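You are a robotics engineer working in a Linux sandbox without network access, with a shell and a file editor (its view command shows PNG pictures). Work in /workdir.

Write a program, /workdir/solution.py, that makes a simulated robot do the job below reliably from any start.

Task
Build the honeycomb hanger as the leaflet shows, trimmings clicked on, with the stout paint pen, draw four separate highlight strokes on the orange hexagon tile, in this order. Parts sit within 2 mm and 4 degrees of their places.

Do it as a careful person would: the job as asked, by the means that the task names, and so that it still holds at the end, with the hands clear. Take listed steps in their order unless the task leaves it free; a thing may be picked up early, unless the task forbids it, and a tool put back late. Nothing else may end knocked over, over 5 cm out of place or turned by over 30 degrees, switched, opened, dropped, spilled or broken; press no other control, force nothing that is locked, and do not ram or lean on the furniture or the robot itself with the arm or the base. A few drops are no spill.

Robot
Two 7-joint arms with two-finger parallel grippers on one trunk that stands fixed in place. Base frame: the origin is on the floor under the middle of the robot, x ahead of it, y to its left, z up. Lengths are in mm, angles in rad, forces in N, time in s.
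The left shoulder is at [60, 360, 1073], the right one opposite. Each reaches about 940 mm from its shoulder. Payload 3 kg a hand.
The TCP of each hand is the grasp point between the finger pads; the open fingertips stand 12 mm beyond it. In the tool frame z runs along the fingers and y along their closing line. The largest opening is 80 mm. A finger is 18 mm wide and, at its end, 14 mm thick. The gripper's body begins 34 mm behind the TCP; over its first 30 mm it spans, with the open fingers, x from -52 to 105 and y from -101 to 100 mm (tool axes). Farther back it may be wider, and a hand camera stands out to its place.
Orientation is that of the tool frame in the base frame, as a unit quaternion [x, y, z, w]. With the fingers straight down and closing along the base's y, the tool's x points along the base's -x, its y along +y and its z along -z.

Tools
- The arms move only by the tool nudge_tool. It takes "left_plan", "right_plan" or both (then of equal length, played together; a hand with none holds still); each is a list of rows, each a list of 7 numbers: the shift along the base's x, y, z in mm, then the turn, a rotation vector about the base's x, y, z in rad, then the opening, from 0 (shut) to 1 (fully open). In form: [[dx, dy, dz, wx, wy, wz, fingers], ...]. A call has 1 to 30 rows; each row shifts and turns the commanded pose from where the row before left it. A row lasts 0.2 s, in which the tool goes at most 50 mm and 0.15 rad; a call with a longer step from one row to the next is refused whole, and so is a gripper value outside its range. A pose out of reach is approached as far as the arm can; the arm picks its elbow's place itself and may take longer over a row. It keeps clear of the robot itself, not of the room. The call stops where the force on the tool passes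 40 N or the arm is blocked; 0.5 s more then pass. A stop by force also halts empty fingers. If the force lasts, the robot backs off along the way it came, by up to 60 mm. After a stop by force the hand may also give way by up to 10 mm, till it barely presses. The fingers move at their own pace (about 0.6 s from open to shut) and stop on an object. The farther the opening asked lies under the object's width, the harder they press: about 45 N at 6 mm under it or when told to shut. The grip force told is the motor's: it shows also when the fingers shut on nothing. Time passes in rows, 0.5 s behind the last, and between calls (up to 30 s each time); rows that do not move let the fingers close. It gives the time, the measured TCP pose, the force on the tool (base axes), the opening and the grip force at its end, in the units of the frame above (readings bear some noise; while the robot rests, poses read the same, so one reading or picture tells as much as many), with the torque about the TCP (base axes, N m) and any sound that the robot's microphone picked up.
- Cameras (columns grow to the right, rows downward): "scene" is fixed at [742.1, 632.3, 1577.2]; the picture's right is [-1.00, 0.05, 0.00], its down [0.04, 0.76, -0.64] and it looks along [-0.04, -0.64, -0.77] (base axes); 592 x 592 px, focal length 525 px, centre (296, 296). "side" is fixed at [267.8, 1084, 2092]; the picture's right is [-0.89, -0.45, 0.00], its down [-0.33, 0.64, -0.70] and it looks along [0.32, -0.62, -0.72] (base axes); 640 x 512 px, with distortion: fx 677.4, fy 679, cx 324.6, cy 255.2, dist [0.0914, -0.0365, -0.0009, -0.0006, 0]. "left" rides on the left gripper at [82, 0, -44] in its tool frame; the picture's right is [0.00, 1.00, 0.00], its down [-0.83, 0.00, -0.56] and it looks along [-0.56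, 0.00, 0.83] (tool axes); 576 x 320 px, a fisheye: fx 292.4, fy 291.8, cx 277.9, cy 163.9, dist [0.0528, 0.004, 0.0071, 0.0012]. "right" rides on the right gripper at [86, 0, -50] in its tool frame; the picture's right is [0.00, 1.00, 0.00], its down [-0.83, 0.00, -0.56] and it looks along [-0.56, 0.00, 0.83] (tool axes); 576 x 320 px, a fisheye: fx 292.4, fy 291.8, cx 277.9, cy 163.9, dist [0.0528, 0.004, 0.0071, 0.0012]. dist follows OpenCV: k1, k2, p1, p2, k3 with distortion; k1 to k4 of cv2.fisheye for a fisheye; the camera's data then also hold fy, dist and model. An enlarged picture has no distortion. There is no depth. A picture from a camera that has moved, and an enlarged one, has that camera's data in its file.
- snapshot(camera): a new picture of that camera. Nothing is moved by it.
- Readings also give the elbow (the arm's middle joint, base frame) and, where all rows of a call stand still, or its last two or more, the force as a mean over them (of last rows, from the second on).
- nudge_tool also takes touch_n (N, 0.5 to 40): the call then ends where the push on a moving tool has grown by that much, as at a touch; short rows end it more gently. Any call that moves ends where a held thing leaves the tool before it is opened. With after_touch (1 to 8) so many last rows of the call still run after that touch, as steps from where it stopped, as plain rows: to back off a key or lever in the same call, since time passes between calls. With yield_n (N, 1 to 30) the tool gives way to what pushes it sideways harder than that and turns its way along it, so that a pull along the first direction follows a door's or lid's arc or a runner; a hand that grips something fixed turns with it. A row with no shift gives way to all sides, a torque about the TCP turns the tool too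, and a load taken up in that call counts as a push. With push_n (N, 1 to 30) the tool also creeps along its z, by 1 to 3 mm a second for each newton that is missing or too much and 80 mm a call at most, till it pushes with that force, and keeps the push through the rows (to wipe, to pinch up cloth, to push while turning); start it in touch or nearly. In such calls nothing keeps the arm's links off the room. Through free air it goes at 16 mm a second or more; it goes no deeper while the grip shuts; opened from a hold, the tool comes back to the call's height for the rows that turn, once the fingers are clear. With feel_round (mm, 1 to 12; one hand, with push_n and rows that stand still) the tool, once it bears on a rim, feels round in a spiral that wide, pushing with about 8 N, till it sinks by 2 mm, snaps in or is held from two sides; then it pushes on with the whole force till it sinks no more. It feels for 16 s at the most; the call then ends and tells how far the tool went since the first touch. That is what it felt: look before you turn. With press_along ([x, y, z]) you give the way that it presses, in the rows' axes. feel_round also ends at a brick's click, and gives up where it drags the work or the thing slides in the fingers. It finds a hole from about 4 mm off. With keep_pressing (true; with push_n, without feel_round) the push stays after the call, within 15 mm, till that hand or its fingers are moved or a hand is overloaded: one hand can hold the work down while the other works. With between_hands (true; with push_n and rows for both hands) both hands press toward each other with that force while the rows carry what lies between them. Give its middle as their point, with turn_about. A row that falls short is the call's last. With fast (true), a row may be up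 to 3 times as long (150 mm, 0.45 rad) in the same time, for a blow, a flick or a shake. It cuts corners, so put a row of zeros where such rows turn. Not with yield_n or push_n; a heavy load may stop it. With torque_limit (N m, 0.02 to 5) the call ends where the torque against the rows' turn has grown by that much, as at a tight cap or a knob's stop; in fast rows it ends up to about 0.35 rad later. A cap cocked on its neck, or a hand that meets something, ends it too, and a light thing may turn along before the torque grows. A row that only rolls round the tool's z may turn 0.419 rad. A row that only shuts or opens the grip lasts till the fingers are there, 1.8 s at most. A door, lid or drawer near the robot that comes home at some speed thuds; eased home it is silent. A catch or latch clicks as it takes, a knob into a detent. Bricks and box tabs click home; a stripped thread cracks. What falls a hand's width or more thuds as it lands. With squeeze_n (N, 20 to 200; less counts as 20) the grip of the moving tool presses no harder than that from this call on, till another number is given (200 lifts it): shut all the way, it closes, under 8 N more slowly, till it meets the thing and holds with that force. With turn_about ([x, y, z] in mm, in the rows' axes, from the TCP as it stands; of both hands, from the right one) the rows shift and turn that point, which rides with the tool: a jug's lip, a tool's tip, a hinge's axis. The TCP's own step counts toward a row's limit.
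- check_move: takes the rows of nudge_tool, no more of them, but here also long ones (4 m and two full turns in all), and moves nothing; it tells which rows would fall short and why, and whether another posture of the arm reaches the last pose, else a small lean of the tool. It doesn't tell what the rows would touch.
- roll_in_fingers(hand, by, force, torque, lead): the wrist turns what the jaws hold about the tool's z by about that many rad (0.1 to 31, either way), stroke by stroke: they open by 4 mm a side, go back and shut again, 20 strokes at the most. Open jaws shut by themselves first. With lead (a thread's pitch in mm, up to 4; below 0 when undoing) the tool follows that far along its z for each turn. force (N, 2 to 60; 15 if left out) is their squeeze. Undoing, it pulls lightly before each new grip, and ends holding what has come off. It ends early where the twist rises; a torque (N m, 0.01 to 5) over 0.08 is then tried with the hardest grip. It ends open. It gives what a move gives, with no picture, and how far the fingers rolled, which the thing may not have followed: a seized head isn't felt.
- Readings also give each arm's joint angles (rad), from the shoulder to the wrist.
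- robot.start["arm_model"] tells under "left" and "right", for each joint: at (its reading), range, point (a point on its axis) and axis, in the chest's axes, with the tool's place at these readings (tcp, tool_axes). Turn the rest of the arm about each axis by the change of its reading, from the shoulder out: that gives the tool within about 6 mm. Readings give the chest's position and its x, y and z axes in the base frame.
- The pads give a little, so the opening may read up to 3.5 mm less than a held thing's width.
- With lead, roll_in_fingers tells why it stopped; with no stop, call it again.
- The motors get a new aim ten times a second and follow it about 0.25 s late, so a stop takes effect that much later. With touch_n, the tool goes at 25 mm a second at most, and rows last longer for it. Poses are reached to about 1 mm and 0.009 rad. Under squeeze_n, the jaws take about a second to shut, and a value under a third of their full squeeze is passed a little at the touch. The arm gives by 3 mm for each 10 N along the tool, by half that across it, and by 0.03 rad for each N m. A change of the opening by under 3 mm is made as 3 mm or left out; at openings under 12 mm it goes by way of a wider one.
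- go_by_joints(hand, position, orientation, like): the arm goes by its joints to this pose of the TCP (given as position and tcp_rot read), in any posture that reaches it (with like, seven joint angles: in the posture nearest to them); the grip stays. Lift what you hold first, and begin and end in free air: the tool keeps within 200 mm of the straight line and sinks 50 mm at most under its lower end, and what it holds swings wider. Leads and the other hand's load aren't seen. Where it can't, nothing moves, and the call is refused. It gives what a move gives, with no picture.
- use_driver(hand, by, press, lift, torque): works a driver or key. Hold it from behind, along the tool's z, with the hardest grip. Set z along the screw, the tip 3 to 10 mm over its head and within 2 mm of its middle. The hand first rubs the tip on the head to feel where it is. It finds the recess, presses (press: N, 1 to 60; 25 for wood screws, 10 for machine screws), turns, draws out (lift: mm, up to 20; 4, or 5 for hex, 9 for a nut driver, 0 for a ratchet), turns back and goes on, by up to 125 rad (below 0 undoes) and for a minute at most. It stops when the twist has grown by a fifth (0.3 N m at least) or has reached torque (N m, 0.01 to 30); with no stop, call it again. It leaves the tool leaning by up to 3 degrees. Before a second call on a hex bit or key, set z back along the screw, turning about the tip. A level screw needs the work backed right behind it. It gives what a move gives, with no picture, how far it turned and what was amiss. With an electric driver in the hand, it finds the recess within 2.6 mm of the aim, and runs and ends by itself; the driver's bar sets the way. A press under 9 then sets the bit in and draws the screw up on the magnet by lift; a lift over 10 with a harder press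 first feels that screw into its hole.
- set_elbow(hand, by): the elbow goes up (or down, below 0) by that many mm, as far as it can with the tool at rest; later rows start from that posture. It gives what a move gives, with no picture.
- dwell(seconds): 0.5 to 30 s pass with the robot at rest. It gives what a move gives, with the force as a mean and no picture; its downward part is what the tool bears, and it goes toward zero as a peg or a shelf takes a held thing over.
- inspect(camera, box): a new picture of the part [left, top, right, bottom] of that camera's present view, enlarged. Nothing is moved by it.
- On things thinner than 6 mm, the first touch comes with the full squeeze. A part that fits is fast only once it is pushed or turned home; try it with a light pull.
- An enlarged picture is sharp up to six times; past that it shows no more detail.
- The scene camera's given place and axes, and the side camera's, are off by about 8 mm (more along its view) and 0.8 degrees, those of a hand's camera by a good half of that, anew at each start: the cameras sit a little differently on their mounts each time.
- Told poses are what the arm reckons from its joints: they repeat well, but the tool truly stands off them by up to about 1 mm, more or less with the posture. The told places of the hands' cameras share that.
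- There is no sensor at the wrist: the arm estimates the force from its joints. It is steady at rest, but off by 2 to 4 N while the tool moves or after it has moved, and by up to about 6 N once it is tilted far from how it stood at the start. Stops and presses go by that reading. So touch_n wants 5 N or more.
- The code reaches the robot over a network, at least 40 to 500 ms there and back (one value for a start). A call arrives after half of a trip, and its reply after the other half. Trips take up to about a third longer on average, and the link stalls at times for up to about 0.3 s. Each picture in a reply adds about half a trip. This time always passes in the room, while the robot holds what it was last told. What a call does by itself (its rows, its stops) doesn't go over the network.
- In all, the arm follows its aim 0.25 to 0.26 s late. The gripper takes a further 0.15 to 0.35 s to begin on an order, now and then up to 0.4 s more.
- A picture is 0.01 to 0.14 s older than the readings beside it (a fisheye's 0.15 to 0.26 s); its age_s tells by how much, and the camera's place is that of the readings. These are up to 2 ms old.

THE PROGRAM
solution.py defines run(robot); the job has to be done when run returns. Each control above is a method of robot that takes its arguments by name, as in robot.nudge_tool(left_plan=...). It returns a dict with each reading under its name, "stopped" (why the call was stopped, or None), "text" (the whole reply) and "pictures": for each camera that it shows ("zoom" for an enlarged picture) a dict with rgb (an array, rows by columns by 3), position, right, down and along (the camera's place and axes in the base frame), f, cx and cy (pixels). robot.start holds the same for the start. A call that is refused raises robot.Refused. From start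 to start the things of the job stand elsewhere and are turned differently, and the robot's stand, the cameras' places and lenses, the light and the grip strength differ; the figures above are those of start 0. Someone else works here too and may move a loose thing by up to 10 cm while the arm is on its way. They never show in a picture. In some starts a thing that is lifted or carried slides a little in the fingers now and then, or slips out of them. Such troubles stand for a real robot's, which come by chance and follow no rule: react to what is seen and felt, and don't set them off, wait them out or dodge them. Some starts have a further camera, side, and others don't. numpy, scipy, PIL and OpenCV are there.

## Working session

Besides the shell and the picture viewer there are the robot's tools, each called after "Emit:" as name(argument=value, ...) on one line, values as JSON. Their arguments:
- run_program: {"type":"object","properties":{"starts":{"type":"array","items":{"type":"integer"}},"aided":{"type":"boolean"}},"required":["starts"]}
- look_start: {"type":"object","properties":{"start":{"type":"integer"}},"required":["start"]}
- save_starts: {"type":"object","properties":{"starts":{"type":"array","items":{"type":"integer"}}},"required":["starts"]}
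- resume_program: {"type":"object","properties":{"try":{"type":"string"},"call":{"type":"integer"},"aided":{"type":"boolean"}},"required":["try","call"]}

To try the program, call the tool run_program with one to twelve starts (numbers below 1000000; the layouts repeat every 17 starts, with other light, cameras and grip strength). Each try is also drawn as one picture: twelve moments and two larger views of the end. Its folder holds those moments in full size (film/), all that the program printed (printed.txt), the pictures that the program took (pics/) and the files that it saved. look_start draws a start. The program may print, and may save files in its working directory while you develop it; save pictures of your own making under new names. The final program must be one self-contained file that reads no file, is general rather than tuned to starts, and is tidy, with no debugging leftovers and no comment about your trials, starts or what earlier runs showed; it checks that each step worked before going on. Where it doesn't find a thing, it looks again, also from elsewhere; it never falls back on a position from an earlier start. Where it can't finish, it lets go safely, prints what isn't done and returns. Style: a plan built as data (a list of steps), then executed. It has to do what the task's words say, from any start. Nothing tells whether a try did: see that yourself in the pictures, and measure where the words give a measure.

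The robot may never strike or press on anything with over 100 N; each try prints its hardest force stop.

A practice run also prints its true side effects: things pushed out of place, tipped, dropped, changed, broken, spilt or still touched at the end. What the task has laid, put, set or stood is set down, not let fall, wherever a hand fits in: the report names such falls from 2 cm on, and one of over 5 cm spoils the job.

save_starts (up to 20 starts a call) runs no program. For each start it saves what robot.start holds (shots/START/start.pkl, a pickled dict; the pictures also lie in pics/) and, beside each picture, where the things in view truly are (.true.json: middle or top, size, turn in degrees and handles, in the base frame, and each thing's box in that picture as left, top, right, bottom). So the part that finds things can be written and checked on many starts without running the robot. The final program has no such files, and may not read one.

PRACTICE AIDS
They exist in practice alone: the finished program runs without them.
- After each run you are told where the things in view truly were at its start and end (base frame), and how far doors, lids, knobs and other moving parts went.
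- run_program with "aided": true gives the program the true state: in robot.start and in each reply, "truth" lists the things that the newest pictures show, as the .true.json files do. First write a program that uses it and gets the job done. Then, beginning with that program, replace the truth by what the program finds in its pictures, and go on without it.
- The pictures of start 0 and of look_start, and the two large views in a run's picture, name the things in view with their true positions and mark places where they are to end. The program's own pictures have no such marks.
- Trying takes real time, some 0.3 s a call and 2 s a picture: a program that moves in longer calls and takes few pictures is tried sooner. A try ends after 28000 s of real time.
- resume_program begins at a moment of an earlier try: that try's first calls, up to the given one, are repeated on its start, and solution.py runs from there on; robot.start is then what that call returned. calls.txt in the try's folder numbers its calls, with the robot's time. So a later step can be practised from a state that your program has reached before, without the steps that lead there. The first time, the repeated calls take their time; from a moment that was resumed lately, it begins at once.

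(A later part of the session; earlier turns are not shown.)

```bash
cd /workdir; cat dev/p3_vision.py dev/p3b_chart.py dev/p4_hand.py
```

```text
# --------------------------------------------------------------------------- seeing

class View:
    """An enlarged picture of a hand's camera, with the true place of that camera."""

    def __init__(self, picture, tool, camera, hiders=()):
        self.rgb = picture["rgb"]
        self.f, self.centre = picture["f"], np.array([picture["cx"], picture["cy"]]) - 0.5
        self.size = np.array(self.rgb.shape[1::-1])
        self.tool, self.camera = tool, camera
        self.hiders = list(hiders)
        self.tone = cv2.GaussianBlur(np.log(self.rgb.astype(np.float32) + 30), (0, 0), 0.9)

    def pixels(self, points):
        q = apply(inv(self.camera), points)
        return self.centre + self.f * q[..., :2] / np.maximum(q[..., 2:], 1)

    def on_plane(self, pixels, z):
        rays = np.append((pixels - self.centre) / self.f, np.ones_like(pixels[..., :1]), -1) @ self.camera[:3, :3].T
        return self.camera[:3, 3] + rays * (z - self.camera[2, 3]) / rays[..., 2:]

    def sample(self, image, pixels):
        flat = pixels.astype(np.float32).reshape(len(pixels), -1, 2)
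        values = cv2.remap(image, flat, None, cv2.INTER_LINEAR, borderMode=cv2.BORDER_REPLICATE)
        return values.reshape(pixels.shape[:-1] + image.shape[2:])

    def shows(self, points, others=()):
        """Which points lie in the picture, hidden neither by the fingers nor by the other things."""
        at = self.pixels(points)
        seen = np.all((at > 4) & (at < self.size - 5), axis=-1)
        for shape, T in self.hiders + list(others):
            back = inv(T)
            seen &= ~shape.hides(apply(back, self.camera[:3, 3]), apply(back, points), grow=0.3)
        return seen

    def edges(self, shape, T, others=(), sparse=1.0):
        """Per visible edge point: its pixel, the normal there, how a twist of T moves it, and mm per pixel."""
        C = inv(self.camera) @ T
        points, along = shape.edges(inv(C)[:3, 3], sparse)
        seen = self.shows(apply(T, points), others) if len(points) else np.zeros(0, bool)
        points, along = points[seen], along[seen]
        q = apply(C, points)
        slope = np.zeros((len(q), 2, 3))
        slope[:, 0, 0] = slope[:, 1, 1] = 1
        slope[:, :, 2] = -q[:, :2] / q[:, 2:]
        slope = slope @ C[:3, :3] * (self.f / q[:, 2])[:, None, None]
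        tangent = np.einsum("nij,nj->ni", slope, along)
        normal = tangent[:, ::-1] * [1, -1] / np.maximum(norm(tangent), 1e-9)[:, None]
        motion = np.concatenate([slope, np.cross(points[:, None], slope)], axis=2)
        return self.centre + self.f * q[:, :2] / q[:, 2:], normal, motion, q[:, 2] / self.f

    def nearest_edges(self, pixels, normal, reach):
        """How far along each normal the picture's edge lies (pixels), and whether there is one."""
        steps = np.arange(-reach - 2, reach + 3)
        tangent = normal[:, ::-1] * [1, -1]
        strip = self.sample(self.tone, pixels[:, None, None] + steps[:, None, None] * normal[:, None, None]
                            + np.arange(-2, 3)[:, None] * tangent[:, None, None])
        across = norm((strip[:, 2:] - strip[:, :-2]).mean(2)) / 2
        lengthwise = norm(strip[:, 1:-1, -1] - strip[:, 1:-1, 0]) / 4
        before, here, after = across[:, :-2], across[:, 1:-1], across[:, 2:]
        peak = (here >= before) & (here > after) & (here > 0.014) & (here > 1.5 * lengthwise[:, 1:-1])
        best = np.argmax(peak * np.sqrt(here) * np.exp(-0.8 * (steps[2:-2] / reach) ** 2), axis=1)
        k = np.arange(len(best)), best
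        fraction = 0.5 * (before[k] - after[k]) / np.minimum(before[k] - 2 * here[k] + after[k], -1e-9)
        return steps[2:-2][best] + np.clip(fraction, -1, 1), peak[k]

    def directions(self, blur):
        """The direction of the picture's edges as cosine and sine of twice their normal's angle."""
        gx, gy = (cv2.Sobel(self.tone, cv2.CV_32F, *order, scale=1 / 8) for order in ((1, 0), (0, 1)))
        xx, yy, xy = (gx * gx).sum(2), (gy * gy).sum(2), (gx * gy).sum(2)
        return cv2.GaussianBlur(np.dstack([xx - yy, 2 * xy]) / (xx + yy + 0.035 ** 2)[..., None], (0, 0), blur)


class Sighting:
    """A fitted pose, the share of the edges that agree with it, and how many were in view."""

    def __init__(self, T, quality=0.0, count=0):
        self.pose, self.quality, self.count = T, quality, count


def refine(view, shape, T, expected, doubt, others=(), reaches=(2.5, 1.5, 1.0, 0.6, 0.4)):
    """Pulls a shape onto the picture's edges; doubt tells how far it may stand from the expected pose."""
    for reach in reaches:
        pixels, normal, motion, scale = view.edges(shape, T, others)
        if len(pixels) < 15:
            return Sighting(T)
        offset, found = view.nearest_edges(pixels, normal, max(2, int(reach / scale.mean())))
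        offset, slope = offset * scale, np.einsum("ni,nij->nj", normal, motion) * scale[:, None]
        away = inv(expected) @ T
        away = np.r_[away[:3, 3], Rotation.from_matrix(away[:3, :3]).as_rotvec()]
        stiff, step = 1 / np.square(doubt), np.zeros(6)
        for _ in range(6):
            loose = max(0.3 * reach, 0.5 * scale.mean())
            weight = found / (1 + ((offset - slope @ step) / loose) ** 2) * min(1, 60 / len(pixels)) / loose ** 2
            step = np.linalg.solve(slope.T @ (slope * weight[:, None]) + np.diag(stiff),
                                   slope.T @ (weight * offset) - stiff * away)
        T = T @ twist(step)
    agree = found & (abs(offset - slope @ step) < np.maximum(0.35, 1.1 * scale))
    return Sighting(T, agree.mean(), len(agree))


def locate(view, shape, guess, doubt, shift=(3, 3, 0), turn=0.0, others=(), tries=3):
    """The best fit of a shape within that shift (along its own axes) and turn of the guess."""
    pixels, _, _, scale = view.edges(shape, guess, others)
    if len(pixels) < 15:
        return Sighting(guess)
    size = norm(pixels - pixels.mean(0)).mean() * scale.mean()
    grain = max(1.0, 2 * scale.mean(), max(shift) / 12)
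    field = view.directions(0.5 * grain / scale.mean())
    shifts = box(*(np.linspace(-s, s, 2 * round(s / g) + 1) for s, g in zip(shift, (grain, grain, 2 * grain))))
    starts = []
    for yaw in np.linspace(-turn, turn, 2 * round(turn * size / grain) + 1):
        spin = pose(yaw=yaw)
        at, normal, motion, _ = view.edges(shape, guess @ spin, others, sparse=max(1, len(pixels) / 130))
        if len(at) < 8:
            continue
        wanted = np.c_[normal[:, 0] ** 2 - normal[:, 1] ** 2, 2 * normal[:, 0] * normal[:, 1]]
        moved = at[:, None] + (shifts @ spin[:3, :3]) @ motion[:, :, :3].transpose(0, 2, 1)
        score = np.einsum("nsk,nk->s", view.sample(field, moved), wanted) / len(at)
        starts.append((score.max(), guess @ pose(*shifts[score.argmax()], yaw)))
    peaks = [s for k, s in enumerate(starts) if s[0] >= max(n[0] for n in starts[max(0, k - 2):k + 3])]
    reaches = grain * np.array([1.5, 1.2, 0.8, 0.6, 0.4])
    sightings = [refine(view, shape, T, T, doubt, others, reaches)
                 for _, T in sorted(peaks, key=lambda s: -s[0])[:tries]]
    return max(sightings, key=lambda s: s.quality, default=Sighting(guess))



# Colours against the table's: logarithms of red to green, green to blue, and brightness.
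PALETTE = {"table": (0, 0, 0), "shade": (0.02, 0.02, -0.45), "white": (0.1, 0.12, 0.28), "black": (0.1, 0.13, -0.9),
           "teal": (-0.22, 0.06, -0.15), "orange": (0.37, 0.75, -0.15), "yellow": (0.3, 1.15, -0.3),
           "red": (0.95, 0.3, -0.65), "brown": (0.42, 0.37, -0.75), "tan": (0.26, 0.39, -0.12)}

# What a thing shows from above: (colours, from radius, to radius, least and usual share of that ring).
GROUND = "table shade"
MARKS = {
    "frame": [("brown", 0, 60, 0.5, 0.95)],
    "orange": [("orange", 0, 30, 0.25, 0.6), ("orange tan white", 0, 30, 0.5, 0.9)],
    "white": [("white", 0, 30, 0.4, 0.9), (GROUND, 40, 46, 0.2, 0.5)],
    "teal": [("teal", 0, 30, 0.4, 0.95)],
    "bead": [("red", 0, 8, 0.3, 0.85)],
    "sunflower": [("yellow orange", 9, 17, 0.4, 0.8), ("brown red", 0, 6, 0.3, 0.8)],
    "bee": [("yellow orange tan", 0, 16, 0.05, 0.2), ("black", 0, 16, 0.0, 0.04), ("white", 0, 12, 0.05, 0.2),
            (GROUND, 21, 28, 0.8, 0.97), ("table", 18, 28, 0.4, 0.75)],
    "bow": [("orange tan brown", 0, 8, 0.4, 0.85), ("black", 10, 28, 0.02, 0.1), ("black white shade", 14, 28, 0.25, 0.5),
            (GROUND + " black white", 14, 40, 0.8, 0.93)],
    "stand": [("tan", 0, 32, 0.4, 0.9)],
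}


def largest(mask):
    labels, _ = ndimage.label(mask)
    return (labels == 1 + np.argmax(np.bincount(labels.ravel(), minlength=2)[1:]))


def filled(mask):
    """The convex hull of a mask."""
    hull = np.zeros(mask.shape, np.uint8)
    if mask.any():
        cv2.fillConvexPoly(hull, cv2.convexHull(cv2.findNonZero(mask.astype(np.uint8))), 1)
    return hull > 0


class Chart:
    """A wide view laid flat on the table: the bare table, the leaflet, and the colours of the rest."""

    CELL = 1.5

    def __init__(self, view, height):
        self.view = view
        heading = stance_of(view.tool)[3]
        ahead, across = np.meshgrid(np.arange(-120, 600, self.CELL), np.arange(-420, 420, self.CELL), indexing="ij")
        self.points = apply(pose(*view.camera[:2, 3], height, heading), np.dstack([ahead, across, 0 * ahead]))
        size, coarse = ahead.shape[::-1], self.points[::4, ::4]
        seen = view.shows(coarse.reshape(-1, 3)).reshape(coarse.shape[:2])
        seen = ndimage.minimum_filter(cv2.resize(seen.astype(np.uint8), size, interpolation=cv2.INTER_NEAREST), 9) > 0
        rgb = view.sample(view.rgb, view.pixels(self.points)).astype(np.float32)
        tone = np.log(cv2.GaussianBlur(rgb, (0, 0), 0.7) + 8)
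        slope = sum(np.square(cv2.Sobel(tone, cv2.CV_32F, *order, scale=1 / 8)).sum(2) for order in ((1, 0), (0, 1)))
        self.bare = largest(seen & (cv2.GaussianBlur(np.sqrt(slope), (0, 0), 1.5) < 0.022))
        weight = self.bare[::4, ::4].astype(np.float32) + 1e-4
        known = np.where(self.bare[..., None], tone, np.median(tone[self.bare], axis=0))[::4, ::4]
        table = cv2.GaussianBlur(known * weight[..., None], (0, 0), 7) / cv2.GaussianBlur(weight, (0, 0), 7)[..., None]
        colour = (tone - cv2.resize(table, size)) @ np.array([[1, -1, 0], [0, 1, -1], [1 / 3, 1 / 3, 1 / 3]], np.float32).T
        apart = [np.square((colour - np.float32(c)) * np.float32([1, 0.7, 0.4])).sum(2) for c in PALETTE.values()]
        self.colour = np.where(seen, np.argmin(apart, axis=0), -1)
        self.colour[~filled(self.bare)] = -1
        self.paper = cv2.GaussianBlur(self.coloured("white").astype(np.float32), (0, 0), 3) > 0.6
        labels, count = ndimage.label((self.colour >= 0) & ~self.bare)
        for k, cut in enumerate(ndimage.find_objects(labels), 1):
            mine = labels[cut] == k
            around = tuple(slice(max(0, c.start - 1), c.stop + 1) for c in cut)
            big = (self.paper[cut] & mine).sum() * self.CELL ** 2 > 4500
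            cut_off = np.any(self.colour[around][ndimage.binary_dilation(labels[around] == k)] < 0)
            if not (big or cut_off and ahead[cut].max() > 400):
                self.paper[cut] &= ~mine
        self.paper &= ~self.bare
        self.colour[filled(self.paper)] = -1

    def coloured(self, names):
        return np.isin(self.colour, [list(PALETTE).index(name) for name in names.split()])

    def spot(self, name, covered):
        """Where a thing's colours show best outside the covered discs, and how well (1 at best)."""
        score = np.ones(self.colour.shape, np.float32)
        for x, y, radius in covered:
            score[norm(self.points[..., :2] - (x, y)) < radius] = 0
        for colours, inner, outer, least, usual in MARKS[name]:
            steps = np.arange(-int(outer / self.CELL), int(outer / self.CELL) + 1) * self.CELL
            radius = np.hypot(steps, steps[:, None])
            kernel = ((radius >= inner) & (radius <= outer)).astype(np.float32)
            found = cv2.filter2D(self.coloured(colours).astype(np.float32), -1, kernel / kernel.sum())
            score = score * np.clip((found - least) / (usual - least), 0, 1)
        best = np.unravel_index(cv2.GaussianBlur(score, (0, 0), 2).argmax(), score.shape)
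        return self.points[best], score[best]

# --------------------------------------------------------------------------- the hands

FINGERS_DOWN = np.diag([-1.0, 1, -1, 1])


def tool_pose(stance):
    """A stance is (x, y, z, heading, tilt): the hand's camera faces along the heading, the fingers
    close across it, and a positive tilt points them that way."""
    return pose(*stance[:4]) @ twist([0, 0, 0, 0, -stance[4], 0]) @ FINGERS_DOWN


def stance_of(T):
    heading = np.arctan2(-T[0, 1], T[1, 1])
    return np.r_[T[:3, 3], heading, np.arctan2(T[:2, 2] @ unit(heading), -T[2, 2])]


def raised(stance, by):
    return stance + [0, 0, by, 0, 0]


def between(stances, step, turn):
    """The way through these stances in steps of that length and turn at the most."""
    for start, goal in zip(stances, stances[1:]):
        count = int(max(norm(goal[:3] - start[:3]) / step, norm(goal[3:] - start[3:]) / turn)) + 1
        yield from start + np.outer(np.arange(1, count + 1) / count, goal - start)


def finger_shape(gap):
    pad = box([-9.5, 9.5], [gap / 2 - 1, gap / 2 + 14], [-10, 12])
    root = np.vstack([box([-10, 10], [gap / 2 + 3, gap / 2 + 16], [-8]), box([-12, 12], [gap / 2, gap / 2 + 28], [-36])])
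    body = box([-32, 32], [-101, 101], [-34, -100])
    return Shape(hiders=[part * [1, side, 1] for part in (pad, root) for side in (1, -1)] + [body])


def pad_edges(gap):
    """The edges of the dark finger pads that the hand's camera sees."""
    edges = np.array([[(7.1, 2, 10.8), (7.1, 9, 10.8)], [(8.6, 9.5, 9.8), (8.8, 9.5, -4.5)],
                      [(9, 8.1, -6), (-7, 8.1, -6)], [(-8.2, 7, -5.9), (-8.2, 2, -5.9)]]) + [0, gap / 2, 0]
    return np.vstack([edges, edges * [1, -1, 1]])


@functools.lru_cache
def hand_balls(gap):
    """Balls (x, y, z, radius) that fill the hand with some room to spare, in the tool's axes."""
    finger = np.vstack([box([-9, 0, 9], [0, 7, 14], [FINGERTIP]), box([-9, 9], [17], [-6]),
                        box([-12, 12], [28], [-33])]) + [0, gap / 2, 0]
    underside = np.vstack([box([-22, 0, 22], np.linspace(-91, 91, 10), [-47]), box([-42], [-20, 0, 20], [-47]),
                           box([45, 70, 95], [-14, 14], [-47])])
    sized = [(finger, 0), (finger * [1, -1, 1], 0), (underside, 16), (box([0], [-66, 66], [-80]), 42),
             (box([0, 80], [0], [-85]), 42), (box([0], [0], [-130, -180, -230]), 62)]
    return np.vstack([np.c_[points, np.full(len(points), radius)] for points, radius in sized])


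def camera_pose(picture):
    T = np.eye(4)
    T[:3, :3] = Rotation.from_matrix(np.c_[picture["right"], picture["down"], picture["along"]]).as_matrix()
    T[:3, 3] = picture["position"]
    return T


class Hand:
    """One arm with its gripper and camera.  It keeps track of the pose that it was last told."""

    def __init__(self, robot, side):
        self.robot, self.side = robot, side
        self.sign = 1 if side == "left" else -1
        start = robot.start
        self.shoulder = np.add(start["chest position"], start["arm_model"][side]["point"][0] @ np.array(start["chest axes"]))
        self.heard = ""
        self.read(start)
        self.aim = self.tool
        self.stance = self.wound(stance_of(self.tool))
        self.opening = min(1.0, self.gap / FULL_GAP + 0.01)
        self.lens = start["pictures"][side]
        self.mount = inv(self.tool) @ camera_pose(self.lens)
        self.correction, self.calibrated = np.eye(4), False
        self.settled = True

    def read(self, reply):
        self.tool = np.eye(4)
        self.tool[:3, :3] = Rotation.from_quat(reply[self.side + "_tcp_rot"]).as_matrix()
        self.tool[:3, 3] = reply[self.side + "_position"]
        self.gap = reply[self.side + "_finger_gap"]
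        self.force = np.array(reply[self.side + "_force"])
        self.stopped = reply["stopped"]
        self.heard += str(reply.get("heard") or "")

    # ----- reach

    def bearing(self, point):
        return np.arctan2(point[1] - self.shoulder[1], point[0] - self.shoulder[0])

    def wrist_turn(self, stance):
        """How far the last joint stands from the middle of its range."""
        return wrap(stance[3] - self.bearing(stance) + self.sign * 45 * DEG)

    def wound(self, stance):
        """The same stance, its heading counted the way the wrist can turn."""
        return np.r_[stance[:3], self.bearing(stance) - self.sign * 45 * DEG + self.wrist_turn(stance), stance[4]]

    def wrist(self, stance):
        axis = np.r_[np.sin(stance[4]) * unit(stance[3]), -np.cos(stance[4])]
        knuckle = stance[:3] - 207 * axis
        inward = np.cross(axis, np.cross(self.shoulder - knuckle, axis))
        return knuckle + 88 * inward / norm(inward)

    def strain(self, stance):
        """How near a stance comes to the straight arm or to the end of the wrist's turn, which are at 1."""
        return max((norm(self.wrist(stance) - self.shoulder) - 519) / 200, abs(self.wrist_turn(stance)) / (158 * DEG))

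    def balls(self, stance, gap):
        """The hand and the forearm as (x, y, lowest z, radius)."""
        balls, wrist = hand_balls(gap), self.wrist(stance)
        forearm = wrist + np.outer(np.linspace(0, 0.35, 6), self.shoulder - wrist)
        balls = np.vstack([np.c_[apply(tool_pose(stance), balls[:, :3]), balls[:, 3]], np.c_[forearm, np.full(6, 65)]])
        balls[:, 2] -= balls[:, 3]
        return balls

    # ----- moving

    def play(self, rows, **how):
        self.read(self.robot.nudge_tool(**{self.side + "_plan": rows}, **how))

    def move(self, *stances, gap=None, step=40.0, rest=0, **how):
        """Goes through the stances.  Tells whether it got to the last one without a stop."""
        way = [self.stance, *map(self.wound, stances)]
        if gap is not None:
            self.opening = float(np.clip(gap / FULL_GAP, 0, 1))
        poses = [self.aim] + [tool_pose(stance) for stance in between(way, step, 0.13)]
        rows = [[*(T[:3, 3] - last[:3, 3]), *Rotation.from_matrix((T @ inv(last))[:3, :3]).as_rotvec(), self.opening]
                for last, T in zip(poses, poses[1:] + rest * poses[-1:])]
        self.heard = ""
        for k in range(0, len(rows), 30):
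            self.play(np.array(rows[k:k + 30]).tolist(), **how)
            if self.stopped:
                break
        self.settled = rest >= 3 and not self.stopped
        self.stance, self.aim = way[-1], poses[-1]
        miss = inv(self.aim) @ self.tool
        on_course = norm(miss[:3, 3]) < 3 and np.trace(miss) > 4 - 0.025 ** 2
        if self.stopped or "touch_n" not in how and (rest or not on_course):
            self.aim, self.stance = self.tool, self.wound(stance_of(self.tool))
        return on_course and not self.stopped

    def rest(self, rows=3, **how):
        self.play(rows * [[0, 0, 0, 0, 0, 0, self.opening]], **how)
        self.settled = True

    def grip(self, gap, **how):
        self.opening = float(np.clip(gap / FULL_GAP, 0, 1))
        self.rest(5, **how)

    # ----- looking

    def fisheye_pixels(self, points):
        q = apply(inv(self.tool @ self.mount @ self.correction), points)
        angle = np.arctan2(norm(q[:, :2]), q[:, 2])
        bent = angle * (1 + sum(k * angle ** (2 * n + 2) for n, k in enumerate(self.lens["dist"])))
        return [self.lens["cx"], self.lens["cy"]] + self.lens["f"] * q[:, :2] * (bent / (norm(q[:, :2]) + 1e-9))[:, None]

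    def look(self, points=None):
        """A picture that just holds these points, or a wide one."""
        if not self.settled:
            self.rest()
        size = np.array(self.lens["rgb"].shape[1::-1])
        middle, half = size / 2, np.array([200.0, 160.0])
        if points is not None:
            at = self.fisheye_pixels(np.asarray(points))
            middle = np.clip((at.min(0) + at.max(0)) / 2, 20, size - 20)
            half = np.clip(np.max(at.max(0) - at.min(0)) / 2, 40, 200) * np.ones(2)
            half[1] = min(half[1], middle[1], size[1] - middle[1])
        corners = np.r_[np.maximum(middle - half, 0), np.minimum(middle + half, size)]
        picture = self.robot.inspect(camera=self.side, box=[int(c) for c in corners])["pictures"]["zoom"]
        return View(picture, self.tool, self.tool @ self.mount @ self.correction, [(finger_shape(self.gap), self.tool)])
```

```bash
cd /workdir; cat dev/p5_bench.py
```

```text
# --------------------------------------------------------------------------- the table and what is on it

ROOM = 2.5                      # the least distance that a finger or a load keeps from a thing
COSY, EASY, FARTHEST = 0.78, 0.88, 0.965    # the strain allowed where there is a choice, for fine work, and at all
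LEAFLET_LEAN = 0.6


class Bench:
    """What is known of the table: its height and outline, the leaflet, and the poses of the things."""

    def __init__(self, height):
        self.height = height
        self.outline = self.sides = self.leaflet = None
        self.at, self.mounted = {}, set()
        self.tabulated = None

    def lay_out(self, charts):
        """Takes the table's outline and the leaflet's lower edge from the charts."""
        bare = np.vstack([chart.points[::3, ::3][chart.bare[::3, ::3]] for chart in charts])[:, :2]
        rows = np.unique(bare[:, 0] // 20, return_inverse=True)[1]
        self.sides = [np.median(end(bare[:, 1], rows, np.arange(rows.max() + 1))) for end in (ndimage.minimum, ndimage.maximum)]
        self.outline = ConvexHull(bare[(bare[:, 1] > self.sides[0]) & (bare[:, 1] < self.sides[1])]).equations
        paper = np.vstack([chart.points[chart.paper] for chart in charts])
        if len(paper) < 500:
            raise Trouble("the leaflet is not in view")
        y, column = np.unique(paper[:, 1] // 6 * 6 + 3, return_inverse=True)
        x = ndimage.minimum(paper[:, 0], column, np.arange(len(y)))
        lines = [(slope, offset) for slope in np.arange(-0.6, 0.61, 0.02) for offset in (x - slope * y)[::3]]
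        slope, offset = max(lines, key=lambda line: np.sum(abs(x - line[0] * y - line[1]) < 5))
        foot = y[abs(x - slope * y - offset) < 9]
        middle = (foot.min() + foot.max()) / 2
        self.leaflet = (pose(offset + slope * middle, middle, self.height, -np.arctan(slope)),
                        np.ptp(foot) / 2 * np.hypot(1, slope))

    def group(self, name):
        """The thing and all that moves with it."""
        riders = {"frame": self.mounted, "stand": {"pen"}}.get(name, set())
        return {name} | (riders & set(self.at))

    def put(self, name, T):
        if name == "frame":
            self.at.update({part: T @ SEATS[part] for part in self.mounted})
        if name == "stand" and {"stand", "pen"} <= set(self.at):
            self.at["pen"] = T @ inv(self.at["stand"]) @ self.at["pen"]
        self.at[name], self.tabulated = T, None

    def forget(self, *names):
        self.at, self.tabulated = {name: T for name, T in self.at.items() if name not in names}, None

    def supposing(self, name, T):
        other = copy.copy(self)
        other.at = dict(self.at)
        other.put(name, T)
        return other

    def seat(self, name):
        return self.at["frame"] @ SEATS[name]

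    def footprint(self, name):
        """A thing with its riders as (x, y, lowest z, radius)."""
        return np.vstack([np.c_[apply(self.at[n], KINDS[n].discs[:, :3] * [1, 1, 0]), KINDS[n].discs[:, 2]]
                          for n in self.group(name)])

    def covered(self):
        """The discs (x, y, radius) of the table on which things stand."""
        return np.vstack([self.footprint(name) for name in self.at] + [np.zeros((0, 4))])[:, [0, 1, 3]]

    def on_table(self, balls):
        return np.all(balls[:, :2] @ self.outline[:, :2].T + self.outline[:, 2] + balls[:, 3:] < 0)

    def distances(self, balls, skip=()):
        """How far the balls keep from each thing that reaches up to them, from the leaflet and the room."""
        if self.tabulated is None:
            self.tabulated = {name: np.c_[apply(T, KINDS[name].discs[:, [0, 1, 3]]), KINDS[name].discs[:, 2]]
                              for name, T in self.at.items()}
        found = {}
        for name, discs in self.tabulated.items():
            low = balls[balls[:, 2] < discs[:, 2].max() + 1]
            if name not in skip and len(low):
                apart = cdist(low[:, :2], discs[:, :2]) - low[:, 3:] - discs[:, 3]
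                found[name] = np.where(low[:, 2:3] < discs[:, 2] + 1, apart, np.inf).min()
        foot, half_width = self.leaflet
        behind, along, above = apply(inv(foot), balls[:, :3]).T
        found["leaflet"] = np.min(np.maximum(LEAFLET_LEAN * above - behind, abs(along) - half_width) - balls[:, 3]) - 8
        inside = np.minimum(balls[:, 1] - self.sides[0], self.sides[1] - balls[:, 1]) - balls[:, 3] + 35
        found["room"] = np.min(inside[above < 280], initial=np.inf)
        if balls[:, 2].min() < self.height - 3:
            found["table"] = 0.0
        return found

    def in_the_way(self, balls, skip=(), room=ROOM):
        return {name for name, distance in self.distances(balls, skip).items() if distance < room}


class Hold(NamedTuple):
    """A grip that a hand can take, with what it costs and what is in its way."""

    cost: float
    hand: Hand
    grip: Grip
    stance: np.ndarray
    blockers: set


class Move(NamedTuple):
    """A thing is to be taken like this and shifted to the goal, lifted by that much."""

    name: str
    hold: Hold
    goal: np.ndarray
    lift: float


class Planner:
    """Chooses hands, grips, places and ways for the things as they stand on a bench."""

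    TILTS = {"frame": (0, 12, 20), "stand": (0, 15, 30, 42), "pen": (0, 15, 30, 42), "part": (0, 12, 20, -22, -30, -37, -44)}

    def __init__(self, hands, bench):
        self.hands, self.bench = hands, bench

    def supposing(self, name, T):
        return Planner(self.hands, self.bench.supposing(name, T))

    def holds(self, name, choice, T=None, strain=FARTHEST):
        """The grips of that choice that a hand reaches, the best first."""
        holds = []
        for hand, grip in itertools.product(self.hands, choice):
            stance = hand.wound(grip.stance(self.bench.at[name] if T is None else T))
            if hand.strain(stance) < strain:
                apart = self.bench.distances(hand.balls(stance, grip.gap()), self.bench.group(name))
                cost = (300 * max(0, hand.strain(stance) - 0.7) + 8 * abs(hand.wrist_turn(stance))
                        + 3 * max(0, 15 - min(apart.values())) + 90 * abs(grip.tilt) + 100 * grip.rough)
                holds.append(Hold(cost, hand, grip, stance, {n for n in apart if apart[n] < ROOM}))
        return sorted(holds, key=lambda hold: hold.cost)

    def handles(self, name):
        choice = frame_handles(self.bench.mounted) if name == "frame" else KINDS[name].handles
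        tilts = self.TILTS.get(name, self.TILTS["part"])
        return self.holds(name, [grip._replace(tilt=tilt * DEG) for grip in choice for tilt in tilts])

    def placings(self, name):
        return [hold for hold in self.holds(name, KINDS[name].grips, self.bench.seat(name), EASY) if not hold.blockers]

    def mounting(self, name, strain=0.94):
        """The best pair of holds to take a part and put it on its seat in one go, or None."""
        period, placings = KINDS[name].period, self.placings(name)
        pairs = [(pick, place) for pick in self.holds(name, KINDS[name].grips, strain=strain) if not pick.blockers
                 for place in placings if place.hand is pick.hand
                 and (not period or abs(wrap(pick.grip.heading - place.grip.heading, period)) < 0.01)]
        return min(pairs, key=lambda p: p[0].cost + p[1].cost + 12 * abs(p[0].stance[3] - p[1].stance[3]), default=None)

    def sweep(self, hand, stances, gap, load=None):
        """The balls of the hand and those of its load (name, pose in the hand) along a way; None if out of reach."""
        way = [stances[0], *between(stances, 14, 0.14)]
        if max(hand.strain(stance) for stance in way) > FARTHEST + 0.01:
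            return None
        carried = [self.bench.supposing(load[0], tool_pose(s) @ load[1]).footprint(load[0]) for s in way] if load else []
        return np.vstack([hand.balls(stance, gap) for stance in way]), np.vstack(carried + [np.zeros((0, 4))])

    def route(self, hand, start, goal, heights, gap, load=None):
        """Stances from start to goal: up to one of the heights, across, if need be by a detour, and down.

        A load stays over the table and goes round other things rather than over them.
        """
        start, goal = hand.wound(start), hand.wound(goal)
        vias = [(start[:2] + goal[:2]) / 2, *box(range(480, 840, 30), hand.sign * np.arange(-180, 520, 35), [0])[:, :2]]
        radius, things = KINDS[load[0]].radius if load else 0, self.bench.covered()

        def toll(a, b):
            over = (cdist(np.linspace(a, b, 25), things[:, :2]) - things[:, 2]).min(1) < radius + 8 if load else 0
            return norm(b - a) * (1 + 6 * np.mean(over))

        vias = [via for via in vias if not load or self.bench.on_table(np.r_[via, 0, radius + 25][None])]
        vias.sort(key=lambda via: toll(start[:2], via) + toll(via, goal[:2]))
        for height, via in itertools.product(heights, vias[:40:1 if load else 2] + vias[40:200:8]):
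            up, over = (np.r_[s[:2], max(height, s[2]), s[3:]] for s in (start, goal))
            share = (norm(via - up[:2]) + 1) / (norm(via - up[:2]) + norm(via - over[:2]) + 2)
            way = [up, hand.wound(np.r_[via, (up + share * (over - up))[2:]]), over]
            swept = self.sweep(hand, way, gap, load)
            if swept and not self.bench.in_the_way(np.vstack(swept)):
                return way + [goal]
        raise Trouble("no free way for the hand")

    def shifting(self, name, hold, goal, lift):
        """What is in the way of a straight shift of a thing, and the balls that it sweeps."""
        stances = [raised(s, lift) for s in (hold.stance, hold.hand.wound(hold.grip.stance(goal)))]
        swept = self.sweep(hold.hand, stances, hold.grip.gap(), (name, inv(tool_pose(hold.stance)) @ self.bench.at[name]))
        if not swept or not self.bench.on_table(swept[1] * [1, 1, 1, 0.5]):
            return {"reach"}, None
        ends = [hold.hand.balls(raised(s, -lift), hold.grip.gap()) for s in stances]
        swept = np.vstack([swept[0], swept[1] + [0, 0, 0, 4], *ends])
        return self.bench.in_the_way(swept, self.bench.group(name)), swept

    def goals(self, name, xs, ys, turns, per_turn):
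        """Poses on a grid, each with how far the thing would have to go."""
        T = self.bench.at[name]
        return sorted(((norm(T[:2, 3] - (x, y)) + per_turn * abs(turn), pose(x, y, T[2, 3], yaw_of(T) + turn))
                       for x, y, turn in box(xs, ys, np.array(turns) * DEG)), key=lambda goal: goal[0])

    def shift_to(self, name, goals, suits=lambda goal: True):
        """A move that takes a thing to the first of these goals that is free and suits, or None."""
        holds = [hold for hold in self.handles(name) if not hold.blockers]
        for goal in goals if holds else ():
            there = self.bench.supposing(name, goal)
            footprint = there.footprint(name)
            if there.in_the_way(footprint, there.group(name), 18) or not there.on_table(footprint + [0, 0, 0, 15]):
                continue
            able = [hold for hold in holds if hold.hand.strain(hold.grip.stance(goal)) < FARTHEST][:8]
            if able and suits(goal):
                for lift, hold in itertools.product((0, 30), able):
                    if not (lift and (hold.grip.rough or name == "stand") or self.shifting(name, hold, goal, lift)[0]):
                        return Move(name, hold, goal, lift)
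        return None

    def handy(self, name):
        """Whether a hand can take a thing firmly and with ease."""
        return any(not hold.blockers for hold in self.holds(name, KINDS[name].grips, strain=COSY))

    def shift_aside(self, name, balls=None, frame=None, ready=True):
        """A move that takes a thing clear of the balls, to where it is handy or even ready for mounting."""
        final = self if frame is None else self.supposing("frame", frame)

        def suits(goal):
            there = final.supposing(name, goal)
            if balls is not None and there.bench.in_the_way(balls, room=15) & there.bench.group(name):
                return False
            return there.mounting(name, COSY) is not None if ready and name in SEATS else there.handy(name)

        turns = [0] if name == "stand" else [0, -45, 45, -90, 90]
        goals = self.goals(name, range(560, 860, 25), range(-500, 501, 25), turns, 50)
        near = [T for _, T in goals if any(norm(T[:2, 3] - hand.shoulder[:2]) < 750 for hand in self.hands)]
        return self.shift_to(name, near[:900], suits)

    def way_for(self, name):
        """The next move towards getting a part mounted that can't be mounted from where it lies."""
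        move = self.shift_aside(name) or (None if self.handy(name) else self.shift_aside(name, ready=False))
        loose = set(self.bench.at) - self.bench.group("frame") - {name}
        blocked = [(hold.cost + 200 * len(movers) + 200 * ("stand" in movers), hold, movers)
                   for hold in self.handles(name) if hold.blockers and hold.blockers <= loose
                   for movers in [sorted({"stand" if n == "pen" else n for n in hold.blockers})]]
        for _, hold, movers in sorted(blocked, key=lambda entry: entry[0])[:4]:
            if move is None:
                inward = np.r_[70 * unit(hold.hand.bearing(hold.stance)), 0, 0, 0]
                balls = np.vstack([hold.hand.balls(hold.stance - share * inward, hold.grip.gap()) for share in (0, 1, 2)])
                move = self.shift_aside(movers[0], balls) or self.shift_aside(movers[0], balls, ready=False)
        return move

    def drawing(self):
        """The best pair of holds to take the pen and to draw with it on the orange tile, or None."""
        picks = {(hold.hand, hold.grip.tilt): hold for hold in self.handles("pen")[::-1] if not hold.blockers}
        choice = [Grip(side * 90 * DEG, 2 * PEN_RADIUS, PEN_TIPS, tilt=tilt * DEG)
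                  for side in (1, -1) for tilt in self.TILTS["pen"]]
        pairs = [(picks[hold.hand, hold.grip.tilt], hold)
                 for hold in self.holds("pen", choice, self.bench.seat("orange") @ pose(0, -8, TILE_HEIGHT), 0.92)
                 if (hold.hand, hold.grip.tilt) in picks and not hold.blockers]
        return min(pairs, key=lambda pair: pair[0].cost + pair[1].cost, default=None)

    def workable(self):
        """Whether all the work that is left can be done with the frame where it is."""
        left = set(SEATS) - self.bench.mounted
        return all(self.placings(name) for name in left) and self.drawing() is not None

    def frame_move(self):
        """The next move towards a frame that the hands can work on; None if they can."""
        bench, loose = self.bench, set(SEATS) - self.bench.mounted

        def handovers(F):
            count = 0
            for name in loose:
                away = [(norm((F @ SEATS[name])[:2, 3] - hand.shoulder[:2]), norm(bench.at[name][:2, 3] - hand.shoulder[:2]))
                        for hand in self.hands]
                count += min((1 * (part > 785) + 1 * (part > 880) for seat, part in away if seat < 768), default=99)
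            return count

        goals = self.goals("frame", range(620, 800, 15), range(-160, 161, 20), (0, -12, 12, -25, 25, -50, 50, -75, 75), 200)
        goals = sorted(((cost + 40 + 120 * handovers(F), F) for cost, F in goals), key=lambda goal: goal[0])
        best = (120 * handovers(bench.at["frame"]) if self.workable() else 3000, None)
        holds = [hold for hold in self.handles("frame") if hold.blockers <= loose]
        for cost, F in goals:
            if cost >= best[0]:
                break
            there = self.supposing("frame", F)
            footprint = there.bench.footprint("frame")
            crowding = there.bench.in_the_way(footprint, bench.group("frame"), 14)
            if cost + 170 * len(crowding) >= best[0] or not crowding <= loose or not bench.on_table(footprint):
                continue
            there.bench.forget(*crowding)
            for hold in holds[:10] if there.workable() else ():
                blockers, swept = self.shifting("frame", hold, F, 0)
                total = cost + 0.3 * hold.cost + 170 * len(blockers | crowding)
                if blockers <= loose and total < best[0]:
                    best = (total, Move("frame", hold, F, 0), sorted(blockers | crowding), np.vstack([swept, footprint]))
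        if best[0] >= 3000:
            raise Trouble("there is no place for the frame that the hands reach")
        if best[1] is None or not best[2]:
            return best[1]
        moves = (self.shift_aside(name, best[3], best[1].goal, ready) for ready in (True, False) for name in best[2])
        move = next((move for move in moves if move), None)
        if move is None:
            raise Trouble("the frame's way can't be cleared")
        return move
```

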